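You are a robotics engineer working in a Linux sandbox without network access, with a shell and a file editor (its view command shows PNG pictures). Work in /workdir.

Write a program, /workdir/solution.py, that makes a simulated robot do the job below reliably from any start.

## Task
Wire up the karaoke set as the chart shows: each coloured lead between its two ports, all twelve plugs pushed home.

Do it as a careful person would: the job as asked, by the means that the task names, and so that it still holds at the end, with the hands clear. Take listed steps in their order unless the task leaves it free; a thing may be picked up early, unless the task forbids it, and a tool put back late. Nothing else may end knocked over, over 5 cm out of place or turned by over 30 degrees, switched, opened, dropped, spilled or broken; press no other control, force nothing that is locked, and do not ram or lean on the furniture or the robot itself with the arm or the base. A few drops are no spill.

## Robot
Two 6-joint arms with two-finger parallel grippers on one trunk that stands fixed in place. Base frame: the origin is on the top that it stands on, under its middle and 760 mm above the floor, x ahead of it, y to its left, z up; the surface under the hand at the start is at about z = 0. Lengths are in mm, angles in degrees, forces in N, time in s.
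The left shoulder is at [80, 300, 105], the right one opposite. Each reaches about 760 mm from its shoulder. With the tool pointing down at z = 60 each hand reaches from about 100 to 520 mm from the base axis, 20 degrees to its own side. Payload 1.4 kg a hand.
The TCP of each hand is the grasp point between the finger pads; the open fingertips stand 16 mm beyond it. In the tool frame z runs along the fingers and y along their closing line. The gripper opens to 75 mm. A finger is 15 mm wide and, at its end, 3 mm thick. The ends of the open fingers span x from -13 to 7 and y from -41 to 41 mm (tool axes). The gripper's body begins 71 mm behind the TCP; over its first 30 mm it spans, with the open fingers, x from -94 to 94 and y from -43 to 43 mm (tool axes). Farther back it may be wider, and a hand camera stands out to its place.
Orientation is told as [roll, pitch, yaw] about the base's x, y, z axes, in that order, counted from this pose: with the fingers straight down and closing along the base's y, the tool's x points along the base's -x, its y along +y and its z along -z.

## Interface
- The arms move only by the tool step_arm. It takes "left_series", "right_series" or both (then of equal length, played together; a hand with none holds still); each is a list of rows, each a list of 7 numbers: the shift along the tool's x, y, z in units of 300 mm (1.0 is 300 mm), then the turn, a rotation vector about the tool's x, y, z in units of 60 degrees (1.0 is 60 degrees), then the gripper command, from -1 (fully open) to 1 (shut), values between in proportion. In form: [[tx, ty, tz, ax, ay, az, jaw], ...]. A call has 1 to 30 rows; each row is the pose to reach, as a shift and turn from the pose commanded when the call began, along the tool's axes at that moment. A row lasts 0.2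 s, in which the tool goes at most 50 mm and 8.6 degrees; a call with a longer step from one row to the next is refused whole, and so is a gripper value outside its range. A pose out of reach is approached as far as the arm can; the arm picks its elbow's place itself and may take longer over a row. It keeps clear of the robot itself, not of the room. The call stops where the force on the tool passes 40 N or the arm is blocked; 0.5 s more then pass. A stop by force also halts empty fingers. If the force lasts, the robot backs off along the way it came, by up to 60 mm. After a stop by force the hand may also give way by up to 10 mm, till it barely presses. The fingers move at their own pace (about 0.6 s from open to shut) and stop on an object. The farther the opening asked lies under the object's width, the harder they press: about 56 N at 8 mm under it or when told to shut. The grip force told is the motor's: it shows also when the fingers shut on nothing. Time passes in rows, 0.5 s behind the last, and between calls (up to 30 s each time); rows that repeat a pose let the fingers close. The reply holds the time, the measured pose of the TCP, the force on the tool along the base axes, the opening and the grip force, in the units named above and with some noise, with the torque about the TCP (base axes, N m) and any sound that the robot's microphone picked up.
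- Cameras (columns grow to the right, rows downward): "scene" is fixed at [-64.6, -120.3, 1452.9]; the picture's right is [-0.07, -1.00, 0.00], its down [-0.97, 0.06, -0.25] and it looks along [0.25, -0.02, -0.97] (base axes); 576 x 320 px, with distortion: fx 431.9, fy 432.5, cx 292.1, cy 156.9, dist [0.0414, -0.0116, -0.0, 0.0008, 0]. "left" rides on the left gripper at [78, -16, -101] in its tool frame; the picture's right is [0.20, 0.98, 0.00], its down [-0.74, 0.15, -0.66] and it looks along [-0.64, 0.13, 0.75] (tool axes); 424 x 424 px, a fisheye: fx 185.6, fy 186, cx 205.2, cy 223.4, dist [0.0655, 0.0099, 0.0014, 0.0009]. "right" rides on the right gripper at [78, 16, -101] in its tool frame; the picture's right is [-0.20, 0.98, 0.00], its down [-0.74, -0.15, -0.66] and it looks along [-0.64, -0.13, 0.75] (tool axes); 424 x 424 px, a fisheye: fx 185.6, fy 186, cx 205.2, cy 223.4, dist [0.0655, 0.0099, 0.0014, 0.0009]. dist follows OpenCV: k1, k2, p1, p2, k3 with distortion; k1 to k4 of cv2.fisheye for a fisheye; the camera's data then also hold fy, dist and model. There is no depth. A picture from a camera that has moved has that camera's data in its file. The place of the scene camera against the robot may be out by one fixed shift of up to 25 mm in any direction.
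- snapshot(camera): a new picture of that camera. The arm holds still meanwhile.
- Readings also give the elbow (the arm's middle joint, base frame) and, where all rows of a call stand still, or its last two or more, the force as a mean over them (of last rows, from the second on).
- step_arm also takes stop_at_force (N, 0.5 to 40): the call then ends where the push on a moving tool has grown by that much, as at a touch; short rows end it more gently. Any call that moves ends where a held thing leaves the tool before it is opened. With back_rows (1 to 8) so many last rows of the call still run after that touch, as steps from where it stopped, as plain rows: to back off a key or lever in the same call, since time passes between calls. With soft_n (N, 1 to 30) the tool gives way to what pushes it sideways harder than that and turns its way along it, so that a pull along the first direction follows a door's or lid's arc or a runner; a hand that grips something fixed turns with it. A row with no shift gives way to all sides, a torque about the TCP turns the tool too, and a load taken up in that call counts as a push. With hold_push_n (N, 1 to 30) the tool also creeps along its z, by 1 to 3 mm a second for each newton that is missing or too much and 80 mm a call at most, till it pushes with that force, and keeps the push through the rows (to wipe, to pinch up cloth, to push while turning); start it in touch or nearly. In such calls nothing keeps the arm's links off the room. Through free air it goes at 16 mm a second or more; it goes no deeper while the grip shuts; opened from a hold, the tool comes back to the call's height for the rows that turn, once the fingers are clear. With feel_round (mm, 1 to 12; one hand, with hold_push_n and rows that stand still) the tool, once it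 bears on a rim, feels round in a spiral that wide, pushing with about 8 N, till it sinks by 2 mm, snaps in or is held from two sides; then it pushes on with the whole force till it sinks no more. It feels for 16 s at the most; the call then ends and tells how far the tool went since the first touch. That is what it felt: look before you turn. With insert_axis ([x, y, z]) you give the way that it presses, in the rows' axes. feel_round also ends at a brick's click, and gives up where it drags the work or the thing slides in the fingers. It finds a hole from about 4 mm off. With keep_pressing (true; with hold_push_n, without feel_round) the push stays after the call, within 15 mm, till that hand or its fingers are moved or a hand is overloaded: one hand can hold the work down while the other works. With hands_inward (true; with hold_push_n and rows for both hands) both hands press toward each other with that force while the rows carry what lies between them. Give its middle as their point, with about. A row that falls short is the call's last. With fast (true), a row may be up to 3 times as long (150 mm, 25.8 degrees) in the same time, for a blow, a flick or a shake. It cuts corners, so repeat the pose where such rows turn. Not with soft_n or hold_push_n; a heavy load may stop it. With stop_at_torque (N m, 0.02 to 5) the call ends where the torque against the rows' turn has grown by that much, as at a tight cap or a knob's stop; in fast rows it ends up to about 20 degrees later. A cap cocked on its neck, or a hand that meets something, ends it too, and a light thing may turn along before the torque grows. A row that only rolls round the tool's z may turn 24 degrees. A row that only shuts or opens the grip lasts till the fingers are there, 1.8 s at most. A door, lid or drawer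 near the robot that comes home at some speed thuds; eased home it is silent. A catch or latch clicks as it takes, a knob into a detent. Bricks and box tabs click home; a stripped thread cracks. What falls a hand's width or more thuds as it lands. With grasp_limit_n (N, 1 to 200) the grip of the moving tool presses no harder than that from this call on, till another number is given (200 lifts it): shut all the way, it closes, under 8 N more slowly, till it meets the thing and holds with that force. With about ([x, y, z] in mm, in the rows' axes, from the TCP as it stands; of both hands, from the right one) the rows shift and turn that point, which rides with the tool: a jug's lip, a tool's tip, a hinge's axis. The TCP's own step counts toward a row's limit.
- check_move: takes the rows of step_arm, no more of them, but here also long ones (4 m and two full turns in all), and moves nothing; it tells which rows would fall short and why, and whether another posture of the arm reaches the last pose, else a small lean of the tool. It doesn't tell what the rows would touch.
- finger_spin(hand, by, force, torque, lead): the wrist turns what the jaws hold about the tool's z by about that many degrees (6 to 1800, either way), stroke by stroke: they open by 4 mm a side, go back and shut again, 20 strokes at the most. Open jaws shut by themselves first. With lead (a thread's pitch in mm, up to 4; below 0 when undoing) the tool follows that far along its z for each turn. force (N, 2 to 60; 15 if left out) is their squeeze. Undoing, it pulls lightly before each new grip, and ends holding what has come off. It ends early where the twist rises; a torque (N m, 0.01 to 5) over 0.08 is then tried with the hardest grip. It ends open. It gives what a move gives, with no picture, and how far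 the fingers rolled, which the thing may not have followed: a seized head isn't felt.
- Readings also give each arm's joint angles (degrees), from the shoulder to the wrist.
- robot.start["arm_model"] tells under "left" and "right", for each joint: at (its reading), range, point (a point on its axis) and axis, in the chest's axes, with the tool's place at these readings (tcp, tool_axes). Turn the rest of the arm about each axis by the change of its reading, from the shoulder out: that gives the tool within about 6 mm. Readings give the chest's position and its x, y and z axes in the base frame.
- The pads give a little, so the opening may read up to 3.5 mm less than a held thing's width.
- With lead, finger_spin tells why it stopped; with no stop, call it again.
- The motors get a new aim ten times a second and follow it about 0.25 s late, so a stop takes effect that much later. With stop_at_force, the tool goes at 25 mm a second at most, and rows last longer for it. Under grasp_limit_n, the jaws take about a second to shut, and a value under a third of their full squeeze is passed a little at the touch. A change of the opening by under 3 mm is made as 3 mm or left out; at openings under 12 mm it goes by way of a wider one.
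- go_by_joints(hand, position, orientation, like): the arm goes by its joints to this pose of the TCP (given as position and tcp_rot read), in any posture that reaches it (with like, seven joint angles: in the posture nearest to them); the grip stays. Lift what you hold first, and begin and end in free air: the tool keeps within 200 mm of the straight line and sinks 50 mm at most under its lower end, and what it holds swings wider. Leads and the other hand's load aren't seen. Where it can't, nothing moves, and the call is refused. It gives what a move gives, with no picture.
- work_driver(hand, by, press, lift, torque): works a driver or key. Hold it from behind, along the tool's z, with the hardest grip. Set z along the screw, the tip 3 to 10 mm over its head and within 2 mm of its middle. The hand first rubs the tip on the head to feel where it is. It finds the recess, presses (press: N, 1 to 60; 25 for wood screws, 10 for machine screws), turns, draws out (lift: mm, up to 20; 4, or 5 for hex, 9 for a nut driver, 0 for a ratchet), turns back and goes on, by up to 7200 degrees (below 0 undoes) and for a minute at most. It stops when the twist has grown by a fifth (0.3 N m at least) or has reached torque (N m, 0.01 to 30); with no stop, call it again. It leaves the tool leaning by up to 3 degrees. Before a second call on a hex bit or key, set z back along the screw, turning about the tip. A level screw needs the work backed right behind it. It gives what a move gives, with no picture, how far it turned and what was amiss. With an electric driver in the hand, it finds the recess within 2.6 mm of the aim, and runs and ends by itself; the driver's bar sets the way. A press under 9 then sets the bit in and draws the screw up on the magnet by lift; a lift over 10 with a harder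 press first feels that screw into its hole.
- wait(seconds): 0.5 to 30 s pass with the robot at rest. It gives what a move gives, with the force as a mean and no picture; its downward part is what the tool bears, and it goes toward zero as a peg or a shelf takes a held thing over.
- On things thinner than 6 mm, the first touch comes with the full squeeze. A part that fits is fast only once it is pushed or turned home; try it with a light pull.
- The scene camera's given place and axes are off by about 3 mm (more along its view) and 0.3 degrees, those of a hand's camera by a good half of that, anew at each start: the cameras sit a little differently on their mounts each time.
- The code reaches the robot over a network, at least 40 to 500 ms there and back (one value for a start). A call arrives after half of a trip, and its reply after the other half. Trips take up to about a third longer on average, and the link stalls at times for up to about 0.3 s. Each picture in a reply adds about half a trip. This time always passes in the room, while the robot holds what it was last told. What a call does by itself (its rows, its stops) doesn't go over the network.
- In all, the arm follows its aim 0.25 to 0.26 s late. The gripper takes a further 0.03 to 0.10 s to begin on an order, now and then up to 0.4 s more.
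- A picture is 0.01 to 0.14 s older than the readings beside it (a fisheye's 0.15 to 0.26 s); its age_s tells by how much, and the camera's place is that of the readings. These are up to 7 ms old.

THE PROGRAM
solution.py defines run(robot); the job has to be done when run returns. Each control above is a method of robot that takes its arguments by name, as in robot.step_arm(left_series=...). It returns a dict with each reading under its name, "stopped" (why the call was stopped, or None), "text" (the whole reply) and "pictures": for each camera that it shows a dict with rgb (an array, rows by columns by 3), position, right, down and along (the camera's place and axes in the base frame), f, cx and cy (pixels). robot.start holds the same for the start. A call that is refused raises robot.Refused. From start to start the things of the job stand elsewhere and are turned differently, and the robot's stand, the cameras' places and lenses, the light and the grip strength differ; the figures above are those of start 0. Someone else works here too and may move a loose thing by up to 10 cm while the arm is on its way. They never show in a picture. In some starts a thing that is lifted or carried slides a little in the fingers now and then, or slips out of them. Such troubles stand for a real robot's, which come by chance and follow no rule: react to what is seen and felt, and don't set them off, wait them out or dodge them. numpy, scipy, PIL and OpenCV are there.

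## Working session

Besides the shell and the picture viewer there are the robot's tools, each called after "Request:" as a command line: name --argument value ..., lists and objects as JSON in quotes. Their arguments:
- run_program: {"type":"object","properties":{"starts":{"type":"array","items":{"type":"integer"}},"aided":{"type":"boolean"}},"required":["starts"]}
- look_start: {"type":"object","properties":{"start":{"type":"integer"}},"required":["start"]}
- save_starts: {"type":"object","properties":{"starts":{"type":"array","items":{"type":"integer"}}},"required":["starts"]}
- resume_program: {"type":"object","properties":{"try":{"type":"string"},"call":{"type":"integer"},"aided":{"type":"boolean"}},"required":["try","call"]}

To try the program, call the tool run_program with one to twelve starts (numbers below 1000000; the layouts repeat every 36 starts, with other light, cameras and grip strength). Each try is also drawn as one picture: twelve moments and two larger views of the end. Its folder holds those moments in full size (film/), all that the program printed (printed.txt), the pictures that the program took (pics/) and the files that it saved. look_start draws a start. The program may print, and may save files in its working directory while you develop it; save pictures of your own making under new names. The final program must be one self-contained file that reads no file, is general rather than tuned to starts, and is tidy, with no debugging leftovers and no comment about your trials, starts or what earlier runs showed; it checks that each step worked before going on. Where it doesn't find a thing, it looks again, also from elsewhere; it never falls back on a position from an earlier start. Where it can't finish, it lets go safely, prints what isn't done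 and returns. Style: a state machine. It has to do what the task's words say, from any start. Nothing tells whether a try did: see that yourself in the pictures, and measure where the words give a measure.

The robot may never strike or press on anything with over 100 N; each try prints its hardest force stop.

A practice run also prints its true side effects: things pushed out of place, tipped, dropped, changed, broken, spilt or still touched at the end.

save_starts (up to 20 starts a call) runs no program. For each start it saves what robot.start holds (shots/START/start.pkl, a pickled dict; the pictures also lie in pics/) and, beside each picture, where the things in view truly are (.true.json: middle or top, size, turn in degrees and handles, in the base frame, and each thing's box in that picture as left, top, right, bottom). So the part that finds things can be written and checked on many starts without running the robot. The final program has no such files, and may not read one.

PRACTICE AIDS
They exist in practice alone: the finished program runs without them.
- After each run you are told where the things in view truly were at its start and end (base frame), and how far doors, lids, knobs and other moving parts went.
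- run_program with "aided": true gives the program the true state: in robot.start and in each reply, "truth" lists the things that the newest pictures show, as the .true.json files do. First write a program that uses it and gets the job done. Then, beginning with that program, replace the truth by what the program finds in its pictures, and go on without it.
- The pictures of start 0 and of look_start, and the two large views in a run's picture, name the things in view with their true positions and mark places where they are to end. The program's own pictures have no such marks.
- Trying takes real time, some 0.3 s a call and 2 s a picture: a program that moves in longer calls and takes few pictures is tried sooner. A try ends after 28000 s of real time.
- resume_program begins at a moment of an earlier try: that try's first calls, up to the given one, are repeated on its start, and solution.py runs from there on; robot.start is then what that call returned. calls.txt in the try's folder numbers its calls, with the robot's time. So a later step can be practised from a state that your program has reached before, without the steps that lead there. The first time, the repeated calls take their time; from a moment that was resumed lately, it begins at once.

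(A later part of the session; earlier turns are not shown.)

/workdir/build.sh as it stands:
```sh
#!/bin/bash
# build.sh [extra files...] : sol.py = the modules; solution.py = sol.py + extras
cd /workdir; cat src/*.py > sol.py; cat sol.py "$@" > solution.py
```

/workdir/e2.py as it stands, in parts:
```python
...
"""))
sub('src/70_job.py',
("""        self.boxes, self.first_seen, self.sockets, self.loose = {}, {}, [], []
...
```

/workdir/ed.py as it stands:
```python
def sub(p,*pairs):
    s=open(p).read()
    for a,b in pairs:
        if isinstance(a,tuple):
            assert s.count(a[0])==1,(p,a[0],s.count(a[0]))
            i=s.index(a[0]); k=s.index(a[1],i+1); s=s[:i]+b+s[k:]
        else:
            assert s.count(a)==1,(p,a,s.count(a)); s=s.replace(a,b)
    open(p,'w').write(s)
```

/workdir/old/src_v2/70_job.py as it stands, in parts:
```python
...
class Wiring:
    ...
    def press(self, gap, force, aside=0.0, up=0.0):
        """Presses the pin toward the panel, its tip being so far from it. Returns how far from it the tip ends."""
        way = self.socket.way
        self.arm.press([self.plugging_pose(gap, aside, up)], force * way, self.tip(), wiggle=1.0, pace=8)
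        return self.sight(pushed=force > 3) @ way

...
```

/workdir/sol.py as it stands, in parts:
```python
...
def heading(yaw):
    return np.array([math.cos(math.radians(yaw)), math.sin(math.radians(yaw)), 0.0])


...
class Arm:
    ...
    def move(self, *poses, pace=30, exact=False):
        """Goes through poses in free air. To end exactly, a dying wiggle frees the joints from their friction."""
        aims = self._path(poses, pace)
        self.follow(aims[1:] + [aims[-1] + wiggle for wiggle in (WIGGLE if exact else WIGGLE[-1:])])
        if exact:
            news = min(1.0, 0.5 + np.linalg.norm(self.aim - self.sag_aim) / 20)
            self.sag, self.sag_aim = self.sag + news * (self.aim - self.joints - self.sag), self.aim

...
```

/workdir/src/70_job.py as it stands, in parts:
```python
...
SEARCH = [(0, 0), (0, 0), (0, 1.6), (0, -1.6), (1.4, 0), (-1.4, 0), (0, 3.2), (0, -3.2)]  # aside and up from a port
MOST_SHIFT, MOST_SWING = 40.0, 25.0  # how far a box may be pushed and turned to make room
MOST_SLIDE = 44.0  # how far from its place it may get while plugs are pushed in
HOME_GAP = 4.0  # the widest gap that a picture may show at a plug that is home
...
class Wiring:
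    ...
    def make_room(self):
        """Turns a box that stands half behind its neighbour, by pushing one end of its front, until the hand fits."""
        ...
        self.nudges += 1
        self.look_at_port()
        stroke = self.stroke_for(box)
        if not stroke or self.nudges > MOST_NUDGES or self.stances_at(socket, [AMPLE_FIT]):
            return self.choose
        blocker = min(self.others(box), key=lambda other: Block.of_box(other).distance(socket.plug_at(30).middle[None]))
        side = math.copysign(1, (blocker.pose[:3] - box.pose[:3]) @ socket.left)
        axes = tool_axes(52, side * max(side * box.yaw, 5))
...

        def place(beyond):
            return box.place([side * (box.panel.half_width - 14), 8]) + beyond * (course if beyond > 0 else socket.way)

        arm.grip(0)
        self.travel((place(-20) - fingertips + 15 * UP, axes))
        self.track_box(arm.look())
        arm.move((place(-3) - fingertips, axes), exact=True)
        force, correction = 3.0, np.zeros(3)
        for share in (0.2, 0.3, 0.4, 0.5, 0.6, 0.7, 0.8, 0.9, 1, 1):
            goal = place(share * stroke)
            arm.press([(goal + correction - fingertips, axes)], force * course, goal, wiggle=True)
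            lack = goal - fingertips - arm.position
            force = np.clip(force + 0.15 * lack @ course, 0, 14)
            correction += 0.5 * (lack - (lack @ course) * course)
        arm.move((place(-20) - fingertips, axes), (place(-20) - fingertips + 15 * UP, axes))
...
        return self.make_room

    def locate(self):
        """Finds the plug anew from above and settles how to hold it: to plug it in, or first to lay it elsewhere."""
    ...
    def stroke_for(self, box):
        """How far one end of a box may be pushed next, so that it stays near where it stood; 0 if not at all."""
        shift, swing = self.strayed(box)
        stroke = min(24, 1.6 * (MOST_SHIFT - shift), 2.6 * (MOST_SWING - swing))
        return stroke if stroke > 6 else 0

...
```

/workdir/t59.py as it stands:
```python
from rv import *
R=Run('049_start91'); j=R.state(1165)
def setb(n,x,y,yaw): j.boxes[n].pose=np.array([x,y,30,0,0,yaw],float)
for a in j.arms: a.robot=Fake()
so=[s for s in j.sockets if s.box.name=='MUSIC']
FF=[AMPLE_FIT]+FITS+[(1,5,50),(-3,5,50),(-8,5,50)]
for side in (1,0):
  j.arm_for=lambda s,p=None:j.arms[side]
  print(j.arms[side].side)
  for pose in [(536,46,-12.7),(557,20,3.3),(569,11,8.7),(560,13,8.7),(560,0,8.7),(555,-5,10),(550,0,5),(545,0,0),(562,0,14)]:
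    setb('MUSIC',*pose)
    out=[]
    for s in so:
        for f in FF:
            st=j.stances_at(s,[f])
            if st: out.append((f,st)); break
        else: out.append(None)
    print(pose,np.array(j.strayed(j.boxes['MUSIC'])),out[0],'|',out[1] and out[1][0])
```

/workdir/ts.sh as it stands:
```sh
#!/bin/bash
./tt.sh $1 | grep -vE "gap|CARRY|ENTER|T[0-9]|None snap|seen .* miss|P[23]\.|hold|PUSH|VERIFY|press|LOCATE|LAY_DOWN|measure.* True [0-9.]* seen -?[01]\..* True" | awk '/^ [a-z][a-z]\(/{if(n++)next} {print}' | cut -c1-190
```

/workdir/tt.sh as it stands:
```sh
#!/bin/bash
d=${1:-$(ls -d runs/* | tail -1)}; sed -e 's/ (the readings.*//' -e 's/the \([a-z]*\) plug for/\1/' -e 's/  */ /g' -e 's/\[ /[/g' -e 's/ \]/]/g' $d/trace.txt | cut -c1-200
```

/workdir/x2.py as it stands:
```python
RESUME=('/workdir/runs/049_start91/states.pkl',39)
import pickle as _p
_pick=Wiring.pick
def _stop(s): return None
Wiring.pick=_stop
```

```bash
cd /workdir && cat > e9.py <<'E'
from ed import sub
sub('src/70_job.py',
("""        course, fingertips = heading(box.yaw - 45 * side), axes @ [-1, 0, 18]
""","""        fingertips = axes @ [-1, 0, 18]
"""),
("""box.place([side * (box.panel.half_width - 14), 8]) + beyond * (course if beyond > 0 else socket.way)""",
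"""box.place([side * (box.panel.half_width - 18 + max(beyond, 0)), 8]) + beyond * socket.way"""),
(("        force, correction = 3.0","        arm.move((place(-20) - fingertips, axes), (place"),
"""        force = 3.0
        for share in (0.2, 0.3, 0.4, 0.5, 0.6, 0.7, 0.8, 0.9, 1, 1):
            goal = place(share * stroke)
            arm.press([(goal - fingertips, axes)], force * socket.way, goal, wiggle=True)
            force = np.clip(force + 0.15 * (goal - fingertips - arm.position) @ socket.way, 0, 14)
"""),
("stroke = min(24, 1.6","stroke = min(22, 1.6"),
)
E
python e9.py; ./build.sh dev.py x2.py; python chk.py; grep -n "def make_room" -A32 src/70_job.py
```

```text
undefined set()
unused set()
attrs set()
unused defs {'__str__'}
191:    def make_room(self):
192-        """Turns a box that stands half behind its neighbour, by pushing one end of its front, until the hand fits."""
193-        arm, socket, box = self.arm, self.socket, self.socket.box
194-        self.nudges += 1
195-        self.look_at_port()
196-        stroke = self.stroke_for(box)
197-        if not stroke or self.nudges > MOST_NUDGES or self.stances_at(socket, [AMPLE_FIT]):
198-            return self.choose
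199-        blocker = min(self.others(box), key=lambda other: Block.of_box(other).distance(socket.plug_at(30).middle[None]))
200-        side = math.copysign(1, (blocker.pose[:3] - box.pose[:3]) @ socket.left)
201-        axes = tool_axes(52, side * max(side * box.yaw, 5))
202-        fingertips = axes @ [-1, 0, 18]
203-
204-        def place(beyond):
205-            return box.place([side * (box.panel.half_width - 18 + max(beyond, 0)), 8]) + beyond * socket.way
206-
207-        arm.grip(0)
208-        self.travel((place(-20) - fingertips + 15 * UP, axes))
209-        self.track_box(arm.look())
210-        arm.move((place(-3) - fingertips, axes), exact=True)
211-        force = 3.0
212-        for share in (0.2, 0.3, 0.4, 0.5, 0.6, 0.7, 0.8, 0.9, 1, 1):
213-            goal = place(share * stroke)
214-            arm.press([(goal - fingertips, axes)], force * socket.way, goal, wiggle=True)
215-            force = np.clip(force + 0.15 * (goal - fingertips - arm.position) @ socket.way, 0, 14)
216-        arm.move((place(-20) - fingertips, axes), (place(-20) - fingertips + 15 * UP, axes))
217-        box.pose += [*(0.7 * stroke * heading(box.yaw - 60 * side)), 0, 0, side * stroke / 2.7]
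218-        return self.make_room
219-
220-    def locate(self):
221-        """Finds the plug anew from above and settles how to hold it: to plug it in, or first to lay it elsewhere."""
222-        view = self.look_down_on(self.plug.middle)
223-        expected, self.plug = self.plug, self.pairs().get(self.socket)
```

Request:
resume_program --try "049_start91" --call 39

```text
start 91: the program ran to its end; ended at 331 s after 92 calls; force stops 0; side effects: none; picture: runs/051_start91/film.png
truly, at the start (base frame, mm): blue lead middle [208.0, 409.0, 3.0]; blue plug middle [294.0, 180.0, 8.0], turned -98.0 degrees; blue plug middle [331.0, 619.0, 8.0], turned -94.0 degrees; yellow lead middle [201.0, 405.0, 4.0]; yellow plug middle [288.0, 227.0, 7.0], turned -91.0 degrees; yellow plug middle [288.0, 573.0, 8.0], turned -96.0 degrees; green lead middle [228.0, 423.0, 3.0]; green plug middle [272.0, 276.0, 8.0], turned -102.0 degrees; green plug middle [329.0, 540.0, 8.0], turned -102.0 degrees; purple lead middle [203.0, -115.0, 4.0]; purple plug middle [268.0, 20.0, 6.0], turned -89.0 degrees; purple plug middle [273.0, -250.0, 6.0], turned -91.0 degrees; red lead middle [201.0, -102.0, 4.0]; red plug middle [282.0, 75.0, 6.0], turned -89.0 degrees; red plug middle [282.0, -280.0, 6.0], turned -92.0 degrees; orange lead middle [125.0, -93.0, 3.0]
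truly, at the end (base frame, mm): blue lead middle [208.0, 409.0, 3.0]; blue plug middle [294.0, 180.0, 8.0], turned -98.0 degrees; blue plug middle [331.0, 619.0, 8.0], turned -94.0 degrees; yellow lead middle [201.0, 405.0, 4.0]; yellow plug middle [288.0, 227.0, 7.0], turned -91.0 degrees; yellow plug middle [288.0, 573.0, 8.0], turned -96.0 degrees; green lead middle [228.0, 423.0, 3.0]; green plug middle [272.0, 276.0, 8.0], turned -102.0 degrees; green plug middle [329.0, 540.0, 8.0], turned -102.0 degrees; purple lead middle [203.0, -115.0, 4.0]; purple plug middle [268.0, 20.0, 6.0], turned -89.0 degrees; purple plug middle [273.0, -250.0, 6.0], turned -91.0 degrees; red lead middle [201.0, -102.0, 4.0]; red plug middle [282.0, 75.0, 6.0], turned -89.0 degrees; red plug middle [282.0, -280.0, 6.0], turned -92.0 degrees; orange lead middle [125.0, -93.0, 3.0]
```

```bash
cd /workdir && ./tt.sh runs/051_start91 | grep -v "^ bl" | cut -c1-150 | head -70
```

```text
 39 MAKE_ROOM red MUSIC R left
 49 press 3.0 [508.5 -22.2 47.7] [1.3 -0.9 1.4] box [531.9 40. -13.7] f [-3. 1. -0.]
 50 press 2.8 [508. -24.1 46.6] [-0.8 -0.2 0.3] box [531.9 40. -13.7] f [-2. -0. 1.]
 51 press 2.9 [507.7 -26.1 44.4] [-2.7 0.5 -2.] box [531.9 40. -13.7] f [-4. 1. -1.]
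 52 press 3.3 [507.3 -28.4 41.8] [-4.7 0.9 -4.5] box [531.9 40. -13.7] f [-4. 1. -1.]
 53 press 4.0 [529. -40.4 60.7] [15.3 -8.5 14.4] box [531.9 40. -13.7] f [-1. -0. 0.]
 54 press 1.5 [521.6 -39.4 53.3] [6.3 -4.8 7.] box [531.9 40. -13.7] f [1. -2. 1.]
 55 press 0.4 [519.4 -39.9 48.6] [2.5 -2.6 2.3] box [531.9 40. -13.7] f [-0. -1. -0.]
 56 press 0.0 [518.1 -39.8 46.1] [-0.4 0.1 -0.3] box [531.9 40. -13.7] f [-1. 0. -1.]
 57 press 0.1 [520. -41.3 45.6] [-0.2 1.3 -0.9] box [531.9 40. -13.7] f [0. 0. -0.]
 58 press 0.1 [520.2 -41.7 46.7] [0.1 0.8 0.2] box [531.9 40. -13.7] f [-1. 1. -0.]
 59 LEFT(433,536,0.8) MICS(360,383,-3.7) MIXER(357,150,1.0) MUSIC(536,25,-5.5) RIGHT(455,-237,-4.4) 
 59 MAKE_ROOM red MUSIC R left
 63 note MUSIC True [536.2 25.2 27.5 -5.5] [539.2 46.8 25.1 0. 0.1 -11.6]
 69 press 3.0 [511.7 -11.3 44.] [-4.8 3.3 -0.1] box [538.7 46.9 -11.2] f [-6. 2. 2.]
 70 press 3.8 [511.5 -14.4 38.] [-6.8 2.8 -6.1] box [538.7 46.9 -11.2] f [-6. 2. 1.]
 71 press 4.9 [515.6 -18.9 39.8] [-4.4 0.9 -4.4] box [538.7 46.9 -11.2] f [-8. 2. -1.]
 72 press 5.5 [521.5 -25.4 43.3] [-0.2 -3.1 -0.8] box [538.7 46.9 -11.2] f [-4. 0. 1.]
 73 press 5.5 [522.9 -27.5 43.6] [-0.5 -2.6 -0.6] box [538.7 46.9 -11.2] f [-4. 0. 1.]
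 74 press 5.5 [524.4 -31.2 43.6] [-0.8 -3.7 -0.7] box [538.7 46.9 -11.2] f [-3. -2. 0.]
 75 press 5.5 [526.2 -34. 44.9] [-0.7 -3.9 0.6] box [538.7 46.9 -11.2] f [-5. -0. 1.]
 76 press 5.5 [527.8 -37.9 44.] [-0.8 -5.2 -0.3] box [538.7 46.9 -11.2] f [-5. -0. 1.]
 77 press 5.5 [529.9 -40.7 44.4] [-0.5 -5.4 0.] box [538.7 46.9 -11.2] f [-8. 1. -1.]
 78 press 5.4 [531.1 -40.6 45.4] [0.7 -5.4 1.] box [538.7 46.9 -11.2] f [-7. 1. -0.]
 79 LEFT(433,536,0.8) MICS(360,383,-3.7) MIXER(357,150,1.0) MUSIC(544,32,-3.1) RIGHT(455,-237,-4.4) 
 79 MAKE_ROOM red MUSIC R left
 83 note MUSIC True [543.6 32.4 24.6 -3.1] [548.8 29.9 27.1 -0.2 -0.9 -3.7]
 89 press 3.0 [531.5 -34.7 40.8] [-6.6 0.2 -5.2] box [550.5 27.2 -2.1] f [-6. 0. 0.]
 90 press 4.0 [532.9 -37.5 39.9] [-7.3 -0.3 -6.] box [550.5 27.2 -2.1] f [-5. 0. -0.]
 91 press 5.1 [541.8 -41.6 45.7] [-0.5 -2.1 -0.2] box [550.5 27.2 -2.1] f [-5. -1. 1.]
 92 press 5.1 [544.6 -44.9 46.3] [0.2 -3.2 0.3] box [550.5 27.2 -2.1] f [-4. -1. 0.]
 93 press 5.1 [545.9 -47.4 48.6] [-0.7 -3.4 2.6] box [550.5 27.2 -2.1] f [-5. -1. 2.]
 94 press 5.2 [548.6 -50.8 45.8] [-0. -4.5 -0.2] box [550.5 27.2 -2.1] f [-4. -1. -0.]
 95 press 5.2 [550.3 -53.4 47.3] [-0.5 -4.8 1.3] box [550.5 27.2 -2.1] f [-3. -3. 1.]
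 96 press 5.2 [553.2 -55.9 47.7] [0.3 -5.1 1.6] box [550.5 27.2 -2.1] f [-4. -1. 0.]
 97 press 5.1 [555.2 -59.4 47.7] [0.1 -6.3 1.7] box [550.5 27.2 -2.1] f [-3. -3. -0.]
 98 press 5.1 [555.2 -59. 48.1] [0.1 -5.9 2.] box [550.5 27.2 -2.1] f [-4. -2. 0.]
 99 LEFT(433,536,0.8) MICS(360,383,-3.7) MIXER(357,150,1.0) MUSIC(558,14,6.0) RIGHT(455,-237,-4.4) 
 99 MAKE_ROOM red MUSIC R left
 103 note MUSIC True [557.7 13.6 27.3 6.] [562.4 17.2 27.1 0.4 -0. 6.]
 103 LEFT(433,536,0.8) MICS(360,383,-3.7) MIXER(357,150,1.0) MUSIC(562,17,6.0) RIGHT(455,-237,-4.4) 
 103 MAKE_ROOM purple MUSIC L left
 113 press 3.0 [553.5 -48.1 44.4] [-1.4 -0.6 -1.1] box [561.2 13. 4.9] f [-5. 1. 0.]
 114 press 3.2 [553.9 -49.4 42.4] [-2.6 -0.4 -3.2] box [561.2 13. 4.9] f [-5. 1. -1.]
 115 press 3.6 [554.4 -51.7 41.5] [-3.9 -1.3 -4.] box [561.2 13. 4.9] f [-6. 1. -0.]
 116 press 4.2 [555.8 -54. 41.8] [-4.3 -2.1 -3.8] box [561.2 13. 4.9] f [-7. 1. -0.]
 117 press 4.9 [560.6 -55.5 44.4] [-1.1 -2.1 -1.2] box [561.2 13. 4.9] f [-6. 1. 0.]
 118 press 5.1 [563.1 -57.7 45.3] [-0.4 -2.9 -0.3] box [561.2 13. 4.9] f [-7. 1. -1.]
 119 press 5.2 [565.8 -59.9 46.6] [0.6 -3.6 0.9] box [561.2 13. 4.9] f [-4. -2. 2.]
 120 press 5.1 [567.2 -60.9 47.6] [0.2 -3.1 2.] box [561.2 13. 4.9] f [-6. -0. 0.]
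 121 press 5.1 [569.4 -62.9 46.2] [0.7 -3.7 0.6] box [561.2 13. 4.9] f [-6. -1. -0.]
 122 press 5.1 [569.8 -63.8 44.7] [1.1 -4.6 -0.9] box [561.2 13. 4.9] f [-4. -2. 0.]
 123 LEFT(433,536,0.8) MICS(360,383,-3.7) MIXER(357,150,1.0) MUSIC(568,4,10.8) RIGHT(455,-237,-4.4) 
 123 MAKE_ROOM purple MUSIC L left
 127 note MUSIC True [567.6 3.8 26.9 10.8] [570.1 9.4 27. 0.9 -0.3 11.7]
 127 LEFT(433,536,0.8) MICS(360,383,-3.7) MIXER(357,150,1.0) MUSIC(570,9,11.7) RIGHT(455,-237,-4.4) 
 127 LOCATE red MIXER MUSIC R left
 131 real time 297
```

```bash
cd /workdir && cat > e9.py <<'E'
from ed import sub
old=open('old/src_v10/70_job.py').read()
a=old.index("    def make_room(self):"); b=old.index("    def locate(self):")
sub('src/70_job.py',
(("    def make_room(self):","    def locate(self):"),old[a:b].replace("half_width - 14","half_width - 17")),
("stroke = min(22, 1.6","stroke = min(24, 1.6"),
("MOST_SHIFT, MOST_SWING = 40.0, 25.0","MOST_SHIFT, MOST_SWING = 43.0, 26.0"),
("MOST_SLIDE = 44.0","MOST_SLIDE = 46.0"),
)
E
python e9.py; ./build.sh dev.py; python chk.py; sed -i 's/for pose in .*/for pose in [(568.6,9.1,8),(570,9,11.7),(572,6,13),(564,8,13),(574,4,14),(566,6,14)]:/; s/FF=.*/FF=[AMPLE_FIT]+FITS/' t59.py; python t59.py
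```

```text
undefined set()
unused set()
attrs set()
unused defs {'__str__'}
right
(568.6, 9.1, 8) [36.4 20.7] ((-8, 5, 45), [(39, 40, 5), (42, 45, 5)]) | (7, 10, 20)
(570, 9, 11.7) [35.7 24.4] ((-3, 5, 35), [(39, 30, 5), (42, 35, 5)]) | (7, 10, 20)
(572, 6, 13) [37.8 25.7] ((1, 10, 35), [(39, 30, 10)]) | (7, 10, 20)
(564, 8, 13) [29.5 25.7] ((1, 10, 35), [(39, 35, 10)]) | (7, 10, 20)
(574, 4, 14) [39.7 26.7] ((4, 10, 35), [(42, 30, 10), (39, 30, 10)]) | (7, 10, 20)
(566, 6, 14) [31.5 26.7] ((1, 10, 35), [(39, 25, 10), (42, 30, 10)]) | (7, 10, 20)
left
(568.6, 9.1, 8) [36.4 20.7] ((-3, 5, 35), [(46, 35, 5), (42, 35, 5), (39, 35, 5)]) | (7, 10, 20)
(570, 9, 11.7) [35.7 24.4] ((1, 10, 35), [(42, 30, 10), (39, 30, 10), (46, 35, 10)]) | (7, 10, 20)
(572, 6, 13) [37.8 25.7] ((4, 10, 35), [(42, 30, 10), (39, 30, 10)]) | (7, 10, 20)
(564, 8, 13) [29.5 25.7] ((1, 10, 35), [(39, 30, 10)]) | (7, 10, 20)
(574, 4, 14) [39.7 26.7] ((4, 10, 35), [(39, 25, 10), (42, 30, 10)]) | (7, 10, 20)
(566, 6, 14) [31.5 26.7] ((4, 10, 35), [(39, 30, 10)]) | (7, 10, 20)
```

```bash
cd /workdir && sed -i 's/return stroke if stroke > 6 else 0/return stroke if stroke > 4 else 0/' src/70_job.py && ./build.sh dev.py && python chk.py; for s in 45 59 47; do ./ts.sh runs/049_start$s | grep -v PICK | cut -c1-150; done
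```

```text
undefined set()
unused set()
attrs set()
unused defs {'__str__'}
 0 SURVEY None None
 34 TAKE_STOCK None None
 34 LEFT(440,235,-0.6) MICS(410,82,1.6) MIXER(361,-150,0.3) MUSIC(512,-302,-2.2) RIGHT(491,-524,-11.6) 
 bl(297,326,-7) ye(319,280,-5) gr(283,235,-6) gr(269,-28,-1) ye(280,-75,-8) bl(255,-113,-6) or(246,-176,-1) re(258,-221,1) pu(300,-274,-5) pu(277,-543
 34 MAKE_ROOM purple MUSIC L right
 54 LEFT(440,235,-0.6) MICS(410,82,1.6) MIXER(361,-150,0.3) MUSIC(527,-315,6.6) RIGHT(491,-524,-11.6) 
 54 MAKE_ROOM purple MUSIC L right
 74 LEFT(440,235,-0.6) MICS(410,82,1.6) MIXER(361,-150,0.3) MUSIC(545,-327,15.5) RIGHT(491,-524,-11.6) 
 74 MAKE_ROOM purple MUSIC L right
 78 LEFT(440,235,-0.6) MICS(410,82,1.6) MIXER(361,-150,0.3) MUSIC(547,-325,17.4) RIGHT(491,-524,-11.6) 
 364 note MIXER True [362.3 -149.8 29.2 -0.1] [361.8 -144.8 29.8 0.4 0.5 0.2]
 667 note RIGHT True [497.4 -523.1 32.2 -10.6] [492.5 -521.8 30.3 -0.6 0.1 -10.3]
 715 note LEFT True [444.5 234.8 29.4 -0.2] [440.4 236.9 28.6 -0. -0.8 -1.7]
 733 measure MIC 2 True 0.0 seen 2.1 sharp 0.11 True [362.6 -148.1 0.4]
 745 FINISH orange RIGHT IN right
 748 LEFT(440,237,-1.7) MICS(410,81,2.2) MIXER(362,-149,0.4) MUSIC(552,-326,17.1) RIGHT(492,-523,-10.9) 
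 
 748 real time 3781
 0 SURVEY None None
 34 TAKE_STOCK None None
 34 LEFT(438,236,0.0) MICS(432,78,-2.9) MIXER(360,-149,0.3) MUSIC(503,-308,-3.5) RIGHT(441,-534,0.3) 
 bl(279,336,1) ye(276,282,3) gr(294,237,-11) gr(243,-25,-10) ye(293,-76,0) bl(278,-109,-1) or(253,-176,-9) re(241,-222,-5) pu(244,-261,4) pu(262,-529,
 34 SEARCH None None
 60 LEFT(438,236,0.0) MICS(432,78,-2.9) MIXER(360,-149,0.3) MUSIC(503,-308,-3.5) RIGHT(441,-534,0.3) 
 60 SEARCH None left
 65 LEFT(438,236,0.0) MICS(432,78,-2.9) MIXER(360,-149,0.3) MUSIC(503,-308,-3.5) RIGHT(441,-534,0.3) 
 65 MAKE_ROOM purple MUSIC L right
 85 LEFT(438,236,0.0) MICS(432,78,-2.9) MIXER(360,-149,0.3) MUSIC(524,-321,7.7) RIGHT(441,-534,0.3) 
 85 MAKE_ROOM purple MUSIC L right
 105 LEFT(438,236,0.0) MICS(432,78,-2.9) MIXER(360,-149,0.3) MUSIC(543,-336,16.6) RIGHT(441,-534,0.3) 
 105 MAKE_ROOM purple MUSIC L right
 109 LEFT(438,236,0.0) MICS(432,78,-2.9) MIXER(360,-149,0.3) MUSIC(543,-334,18.2) RIGHT(441,-534,0.3) 
 180 note MIXER True [364.9 -149. 31.7 -0.1] [360. -149.7 30.5 0.1 0.4 0.2]
 555 note MUSIC True [546.3 -331.6 25.5 17.6] [551.2 -332.9 25.9 1.1 -1.1 17.9]
 620 note RIGHT True [446.5 -536.7 28.2 0.2] [440.8 -534.6 26.8 0. 0.3 1.1]
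 844 FINISH orange RIGHT IN right
 847 LEFT(438,238,-1.9) MICS(431,77,-2.8) MIXER(360,-147,0.2) MUSIC(546,-334,17.5) RIGHT(440,-536,2.1) 
 
 847 real time 3963
 0 SURVEY None None
 34 TAKE_STOCK None None
 34 LEFT(438,185,-0.1) MICS(427,27,-0.3) MIXER(360,-200,0.2) MUSIC(505,-385,-8.3) RIGHT(457,-584,-3.3) 
 bl(344,273,-2) ye(283,226,8) gr(268,152,-9) gr(281,-98,5) ye(294,-132,4) bl(286,-164,-5) or(224,-222,-2) re(276,-270,-2) pu(259,-322,3) pu(270,-593,2
 34 MAKE_ROOM purple MUSIC L right
 54 LEFT(438,185,-0.1) MICS(427,27,-0.3) MIXER(360,-200,0.2) MUSIC(520,-402,0.2) RIGHT(457,-584,-3.3) 
 54 MAKE_ROOM purple MUSIC L right
 58 LEFT(438,185,-0.1) MICS(427,27,-0.3) MIXER(360,-200,0.2) MUSIC(521,-399,1.9) RIGHT(457,-584,-3.3) 
 918 note RIGHT True [462.4 -585.9 29.3 -1.6] [456.3 -583.9 28.2 -0.2 0.3 -1.]
 918 measure IN True 0.0 seen -2.1 sharp 0.18 True [456.3 -583.9 -1.]
 994 FINISH orange RIGHT IN right
 997 LEFT(438,187,-1.9) MICS(426,25,-0.2) MIXER(359,-199,0.0) MUSIC(526,-400,0.8) RIGHT(456,-586,-1.0) 
 
 997 real time 4194
```

Request:
run_program --starts '[127,40,50,44]'

```text
start 127: the program ran to its end; ended at 1735 s after 1237 calls; force stops 0; side effects: none; picture: runs/052_start127/film.png
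truly, at the start (base frame, mm): blue lead middle [208.0, 409.0, 3.0]; blue plug middle [294.0, 180.0, 8.0], turned -98.0 degrees; blue plug middle [331.0, 619.0, 8.0], turned -94.0 degrees; yellow lead middle [201.0, 405.0, 4.0]; yellow plug middle [288.0, 227.0, 7.0], turned -91.0 degrees; yellow plug middle [288.0, 573.0, 8.0], turned -96.0 degrees; green lead middle [228.0, 423.0, 3.0]; green plug middle [272.0, 276.0, 8.0], turned -102.0 degrees; green plug middle [329.0, 540.0, 8.0], turned -102.0 degrees; purple lead middle [203.0, -115.0, 4.0]; purple plug middle [268.0, 20.0, 6.0], turned -89.0 degrees; purple plug middle [273.0, -250.0, 6.0], turned -91.0 degrees; red lead middle [201.0, -102.0, 4.0]; red plug middle [282.0, 75.0, 6.0], turned -89.0 degrees; red plug middle [282.0, -280.0, 6.0], turned -92.0 degrees; orange lead middle [125.0, -93.0, 3.0]
truly, at the end (base frame, mm): blue lead middle [245.0, 406.0, 10.0]; blue plug middle [350.0, 249.0, 30.0], turned -89.0 degrees; blue plug middle [433.0, 543.0, 30.0], turned -92.0 degrees; yellow lead middle [230.0, 334.0, 13.0]; yellow plug middle [350.0, 209.0, 30.0], turned -89.0 degrees; yellow plug middle [359.0, 413.0, 30.0], turned -95.0 degrees; green lead middle [251.0, 264.0, 19.0]; green plug middle [350.0, 169.0, 30.0], turned -89.0 degrees; green plug middle [354.0, 354.0, 30.0], turned -95.0 degrees; purple lead middle [384.0, 46.0, 30.0]; purple plug middle [343.0, 128.0, 30.0], turned -88.0 degrees; purple plug middle [562.0, 34.0, 30.0], turned -80.0 degrees; red lead middle [411.0, 15.0, 30.0]; red plug middle [343.0, 89.0, 30.0], turned -89.0 degrees; red plug middle [572.0, -25.0, 30.0], turned -79.0 degrees; orange lead middle [251.0, -99.0, 13.0]
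While at 'verify': the purple plug for MUSIC L is not in its port
While at 'carry': the red plug for MUSIC R and its port are not both in sight
Not done: the purple plug for MUSIC L is not plugged in.

start 40: the program ran to its end; ended at 1357 s after 743 calls; force stops 0; side effects: none; picture: runs/052_start40/film.png
truly, at the start (base frame, mm): blue lead middle [197.0, 98.0, 3.0]; blue plug middle [298.0, -121.0, 8.0], turned -90.0 degrees; blue plug middle [295.0, 318.0, 8.0], turned -89.0 degrees; yellow lead middle [178.0, 123.0, 3.0]; yellow plug middle [230.0, -67.0, 8.0], turned -101.0 degrees; yellow plug middle [303.0, 280.0, 8.0], turned -100.0 degrees; green lead middle [176.0, 105.0, 6.0]; green plug middle [248.0, -29.0, 8.0], turned -90.0 degrees; green plug middle [252.0, 235.0, 8.0], turned -94.0 degrees; purple lead middle [206.0, -417.0, 2.0]; purple plug middle [266.0, -280.0, 6.0], turned -88.0 degrees; purple plug middle [277.0, -550.0, 6.0], turned -88.0 degrees; red lead middle [182.0, -402.0, 2.0]; red plug middle [263.0, -224.0, 6.0], turned -90.0 degrees; red plug middle [263.0, -579.0, 6.0], turned -90.0 degrees; orange lead middle [160.0, -386.0, 3.0]
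truly, at the end (base frame, mm): blue lead middle [282.0, 57.0, 11.0]; blue plug middle [352.0, -50.0, 30.0], turned -90.0 degrees; blue plug middle [430.0, 242.0, 30.0], turned -93.0 degrees; yellow lead middle [310.0, -13.0, 25.0]; yellow plug middle [352.0, -90.0, 30.0], turned -90.0 degrees; yellow plug middle [432.0, 104.0, 30.0], turned -89.0 degrees; green lead middle [295.0, -27.0, 14.0]; green plug middle [352.0, -130.0, 30.0], turned -90.0 degrees; green plug middle [433.0, 44.0, 30.0], turned -90.0 degrees; purple lead middle [342.0, -267.0, 24.0]; purple plug middle [344.0, -170.0, 30.0], turned -90.0 degrees; purple plug middle [501.0, -329.0, 30.0], turned -86.0 degrees; red lead middle [313.0, -315.0, 12.0]; red plug middle [344.0, -210.0, 30.0], turned -90.0 degrees; red plug middle [504.0, -389.0, 30.0], turned -87.0 degrees; orange lead middle [253.0, -386.0, 11.0]
While at 'pick': the fingers do not hold the purple plug for MUSIC L by its body

start 50: the program ran to its end; ended at 1514 s after 771 calls; force stops 0; side effects: none; picture: runs/052_start50/film.png
truly, at the start (base frame, mm): blue lead middle [162.0, 113.0, 3.0]; blue plug middle [253.0, -113.0, 8.0], turned -93.0 degrees; blue plug middle [278.0, 327.0, 8.0], turned -93.0 degrees; yellow lead middle [204.0, 110.0, 3.0]; yellow plug middle [282.0, -72.0, 8.0], turned -93.0 degrees; yellow plug middle [302.0, 282.0, 8.0], turned -93.0 degrees; green lead middle [230.0, 117.0, 3.0]; green plug middle [275.0, -30.0, 8.0], turned -102.0 degrees; green plug middle [329.0, 234.0, 8.0], turned -102.0 degrees; purple lead middle [177.0, -403.0, 3.0]; purple plug middle [247.0, -270.0, 7.0], turned -91.0 degrees; purple plug middle [243.0, -535.0, 6.0], turned -88.0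 degrees; red lead middle [191.0, -412.0, 3.0]; red plug middle [264.0, -231.0, 6.0], turned -87.0 degrees; red plug middle [250.0, -584.0, 6.0], turned -86.0 degrees; orange lead middle [162.0, -394.0, 3.0]
truly, at the end (base frame, mm): blue lead middle [239.0, 113.0, 9.0]; blue plug middle [345.0, -45.0, 30.0], turned -90.0 degrees; blue plug middle [432.0, 235.0, 30.0], turned -90.0 degrees; yellow lead middle [263.0, 36.0, 12.0]; yellow plug middle [345.0, -85.0, 30.0], turned -90.0 degrees; yellow plug middle [432.0, 113.0, 30.0], turned -91.0 degrees; green lead middle [290.0, -23.0, 18.0]; green plug middle [345.0, -125.0, 30.0], turned -90.0 degrees; green plug middle [430.0, 53.0, 30.0], turned -92.0 degrees; purple lead middle [336.0, -261.0, 17.0]; purple plug middle [336.0, -165.0, 30.0], turned -90.0 degrees; purple plug middle [496.0, -303.0, 30.0], turned -80.0 degrees; red lead middle [329.0, -337.0, 14.0]; red plug middle [336.0, -204.0, 30.0], turned -91.0 degrees; red plug middle [506.0, -362.0, 30.0], turned -80.0 degrees; orange lead middle [296.0, -412.0, 10.0]

start 44: the program ran to its end; ended at 1715 s after 1093 calls; force stops 1, the hardest at 40 N; side effects: none; picture: runs/052_start44/film.png
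truly, at the start (base frame, mm): blue lead middle [208.0, 114.0, 3.0]; blue plug middle [288.0, -109.0, 8.0], turned -90.0 degrees; blue plug middle [324.0, 328.0, 8.0], turned -93.0 degrees; yellow lead middle [179.0, 100.0, 3.0]; yellow plug middle [309.0, -57.0, 7.0], turned -82.0 degrees; yellow plug middle [234.0, 287.0, 8.0], turned -82.0 degrees; green lead middle [244.0, 149.0, 3.0]; green plug middle [271.0, -3.0, 8.0], turned -108.0 degrees; green plug middle [356.0, 254.0, 8.0], turned -108.0 degrees; purple lead middle [211.0, -390.0, 2.0]; purple plug middle [278.0, -256.0, 6.0], turned -91.0 degrees; purple plug middle [275.0, -526.0, 6.0], turned -91.0 degrees; red lead middle [189.0, -399.0, 2.0]; red plug middle [256.0, -216.0, 6.0], turned -87.0 degrees; red plug middle [280.0, -570.0, 6.0], turned -86.0 degrees; orange lead middle [170.0, -392.0, 3.0]
truly, at the end (base frame, mm): blue lead middle [181.0, -124.0, 6.0]; blue plug middle [284.0, -113.0, 8.0], turned -24.0 degrees; blue plug middle [352.0, -50.0, 30.0], turned -90.0 degrees; yellow lead middle [248.0, 17.0, 12.0]; yellow plug middle [352.0, -90.0, 30.0], turned -90.0 degrees; yellow plug middle [403.0, 110.0, 30.0], turned -90.0 degrees; green lead middle [277.0, -32.0, 15.0]; green plug middle [352.0, -130.0, 30.0], turned -90.0 degrees; green plug middle [403.0, 51.0, 30.0], turned -91.0 degrees; purple lead middle [336.0, -259.0, 23.0]; purple plug middle [344.0, -170.0, 30.0], turned -90.0 degrees; purple plug middle [496.0, -301.0, 30.0], turned -91.0 degrees; red lead middle [305.0, -313.0, 12.0]; red plug middle [344.0, -210.0, 30.0], turned -90.0 degrees; red plug middle [494.0, -361.0, 30.0], turned -91.0 degrees; orange lead middle [180.0, -434.0, 6.0]
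While at 'make_room': LEFT is not in sight
While at 'make_room': the right arm was stopped: stopped in row 5 (right hand): the force on the tool passed its limit at 40 N (the readings are from after the stop); the commanded pose is now the measured one
While at 'make_room': LEFT is not in sight
While at 'make_room': LEFT is not in sight
While at 'make_room': LEFT is not in sight
While at 'make_room': LEFT is not in sight
While at 'make_room': LEFT is not in sight
While at 'make_room': LEFT is not in sight
While at 'make_room': LEFT is not in sight
While at 'make_room': LEFT is not in sight
While at 'carry': the orange plug for RIGHT IN and its port are not both in sight
While at 'carry': RIGHT is not in sight
While at 'carry': RIGHT is not in sight
While at 'carry': RIGHT is not in sight
While at 'carry': RIGHT is not in sight
While at 'carry': RIGHT is not in sight
While at 'carry': the orange plug for RIGHT IN and its port are not both in sight
While at 'carry': RIGHT is not in sight
While at 'carry': RIGHT is not in sight
Not done: the blue plug for LEFT IN is not plugged in.
Not done: the orange plug for RIGHT IN is not plugged in.
```

```bash
cd /workdir; ./ts.sh runs/052_start44 | awk '!s[$0]++' | head -70
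```

```text
 0 SURVEY None None
 34 TAKE_STOCK None None
 34 MICS(413,73,1.0) MIXER(359,-151,-0.5) MUSIC(509,-334,-2.4) RIGHT(460,-537,-18.2) LEFT(472,-545,-66.6) 
 bl(318,328,-4) ye(228,286,10) gr(352,255,-20) gr(266,1,-19) ye(302,-58,6) bl(280,-110,-1) or(280,-180,-4) re(255,-217,0) pu(277,-255,-1) pu(272,-526,-2) re(278,-571,4) or(253,-619,-4)
 34 MAKE_ROOM orange RIGHT IN right
 54 MICS(413,73,1.0) MIXER(359,-151,-0.5) MUSIC(509,-334,-2.4) RIGHT(475,-529,-28.4) LEFT(472,-545,-66.6) 
 54 MAKE_ROOM orange RIGHT IN right
 58 note RIGHT False [475.3 -529.1 28.5 -28.4] [475.3 -529.1 28.5 -0.1 -0.4 -28.4]
 61 note RIGHT False [475.3 -529.1 28.5 -28.4] [475.3 -529.1 28.5 -0.1 -0.4 -28.4]
 64 note RIGHT True [475.3 -529.1 28.5 -28.4] [480.5 -515.2 30.7 -0.4 -0.3 -32.5]
 64 MICS(413,73,1.0) MIXER(359,-151,-0.5) MUSIC(509,-334,-2.4) RIGHT(480,-515,-32.5) LEFT(472,-545,-66.6) 
 64 MAKE_ROOM blue LEFT IN right
 68 note LEFT False [471.8 -544.5 30. -66.6] [471.8 -544.5 30. 0. 0. -66.6]
 71 note LEFT False [471.8 -544.5 30. -66.6] [471.8 -544.5 30. 0. 0. -66.6]
 74 note LEFT False [471.8 -544.5 30. -66.6] [471.8 -544.5 30. 0. 0. -66.6]
 77 note LEFT False [471.8 -544.5 30. -66.6] [471.8 -544.5 30. 0. 0. -66.6]
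 77 TROUBLE LEFT is not in sight
 77 RECOVER blue LEFT IN right
 78 MAKE_ROOM blue LEFT IN right
 82 note LEFT False [471.8 -544.5 30. -66.6] [471.8 -544.5 30. 0. 0. -66.6]
 85 note LEFT False [471.8 -544.5 30. -66.6] [471.8 -544.5 30. 0. 0. -66.6]
 87 ! stopped in row 5 (right hand): the force on the tool passed its limit at 40 N
 87 TROUBLE the right arm was stopped: stopped in row 5 (right hand): the force on the tool passed its limit at 40 N
 87 RECOVER blue LEFT IN right
 88 MAKE_ROOM blue LEFT IN right
 92 note LEFT False [471.8 -544.5 30. -66.6] [471.8 -544.5 30. 0. 0. -66.6]
 95 note LEFT False [471.8 -544.5 30. -66.6] [471.8 -544.5 30. 0. 0. -66.6]
 98 note LEFT False [471.8 -544.5 30. -66.6] [471.8 -544.5 30. 0. 0. -66.6]
 101 note LEFT False [471.8 -544.5 30. -66.6] [471.8 -544.5 30. 0. 0. -66.6]
 101 TROUBLE LEFT is not in sight
 101 RECOVER blue LEFT IN right
 102 MAKE_ROOM blue LEFT IN right
 106 note LEFT False [471.8 -544.5 30. -66.6] [471.8 -544.5 30. 0. 0. -66.6]
 109 note LEFT False [471.8 -544.5 30. -66.6] [471.8 -544.5 30. 0. 0. -66.6]
 112 note LEFT False [471.8 -544.5 30. -66.6] [471.8 -544.5 30. 0. 0. -66.6]
 115 note LEFT False [471.8 -544.5 30. -66.6] [471.8 -544.5 30. 0. 0. -66.6]
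 115 TROUBLE LEFT is not in sight
 115 RECOVER blue LEFT IN right
 116 MAKE_ROOM blue LEFT IN right
 120 note LEFT False [471.8 -544.5 30. -66.6] [471.8 -544.5 30. 0. 0. -66.6]
 123 note LEFT False [471.8 -544.5 30. -66.6] [471.8 -544.5 30. 0. 0. -66.6]
 126 note LEFT False [471.8 -544.5 30. -66.6] [471.8 -544.5 30. 0. 0. -66.6]
 129 note LEFT False [471.8 -544.5 30. -66.6] [471.8 -544.5 30. 0. 0. -66.6]
 129 TROUBLE LEFT is not in sight
 129 RECOVER blue LEFT IN right
 130 MAKE_ROOM blue LEFT IN right
 134 note LEFT False [471.8 -544.5 30. -66.6] [471.8 -544.5 30. 0. 0. -66.6]
 137 note LEFT False [471.8 -544.5 30. -66.6] [471.8 -544.5 30. 0. 0. -66.6]
 140 note LEFT False [471.8 -544.5 30. -66.6] [471.8 -544.5 30. 0. 0. -66.6]
 143 note LEFT False [471.8 -544.5 30. -66.6] [471.8 -544.5 30. 0. 0. -66.6]
 143 TROUBLE LEFT is not in sight
 143 RECOVER blue LEFT IN right
 144 MAKE_ROOM blue LEFT IN right
 148 note LEFT False [471.8 -544.5 30. -66.6] [471.8 -544.5 30. 0. 0. -66.6]
 151 note LEFT False [471.8 -544.5 30. -66.6] [471.8 -544.5 30. 0. 0. -66.6]
 154 note LEFT False [471.8 -544.5 30. -66.6] [471.8 -544.5 30. 0. 0. -66.6]
 157 note LEFT False [471.8 -544.5 30. -66.6] [471.8 -544.5 30. 0. 0. -66.6]
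 157 TROUBLE LEFT is not in sight
 157 RECOVER blue LEFT IN right
 158 MAKE_ROOM blue LEFT IN right
 162 note LEFT False [471.8 -544.5 30. -66.6] [471.8 -544.5 30. 0. 0. -66.6]
 165 note LEFT False [471.8 -544.5 30. -66.6] [471.8 -544.5 30. 0. 0. -66.6]
 168 note LEFT False [471.8 -544.5 30. -66.6] [471.8 -544.5 30. 0. 0. -66.6]
 171 note LEFT False [471.8 -544.5 30. -66.6] [471.8 -544.5 30. 0. 0. -66.6]
 171 TROUBLE LEFT is not in sight
 171 RECOVER blue LEFT IN right
 172 MAKE_ROOM blue LEFT IN right
 176 note LEFT False [471.8 -544.5 30. -66.6] [471.8 -544.5 30. 0. 0. -66.6]
 179 note LEFT False [471.8 -544.5 30. -66.6] [471.8 -544.5 30. 0. 0. -66.6]
 182 note LEFT False [471.8 -544.5 30. -66.6] [471.8 -544.5 30. 0. 0. -66.6]
```

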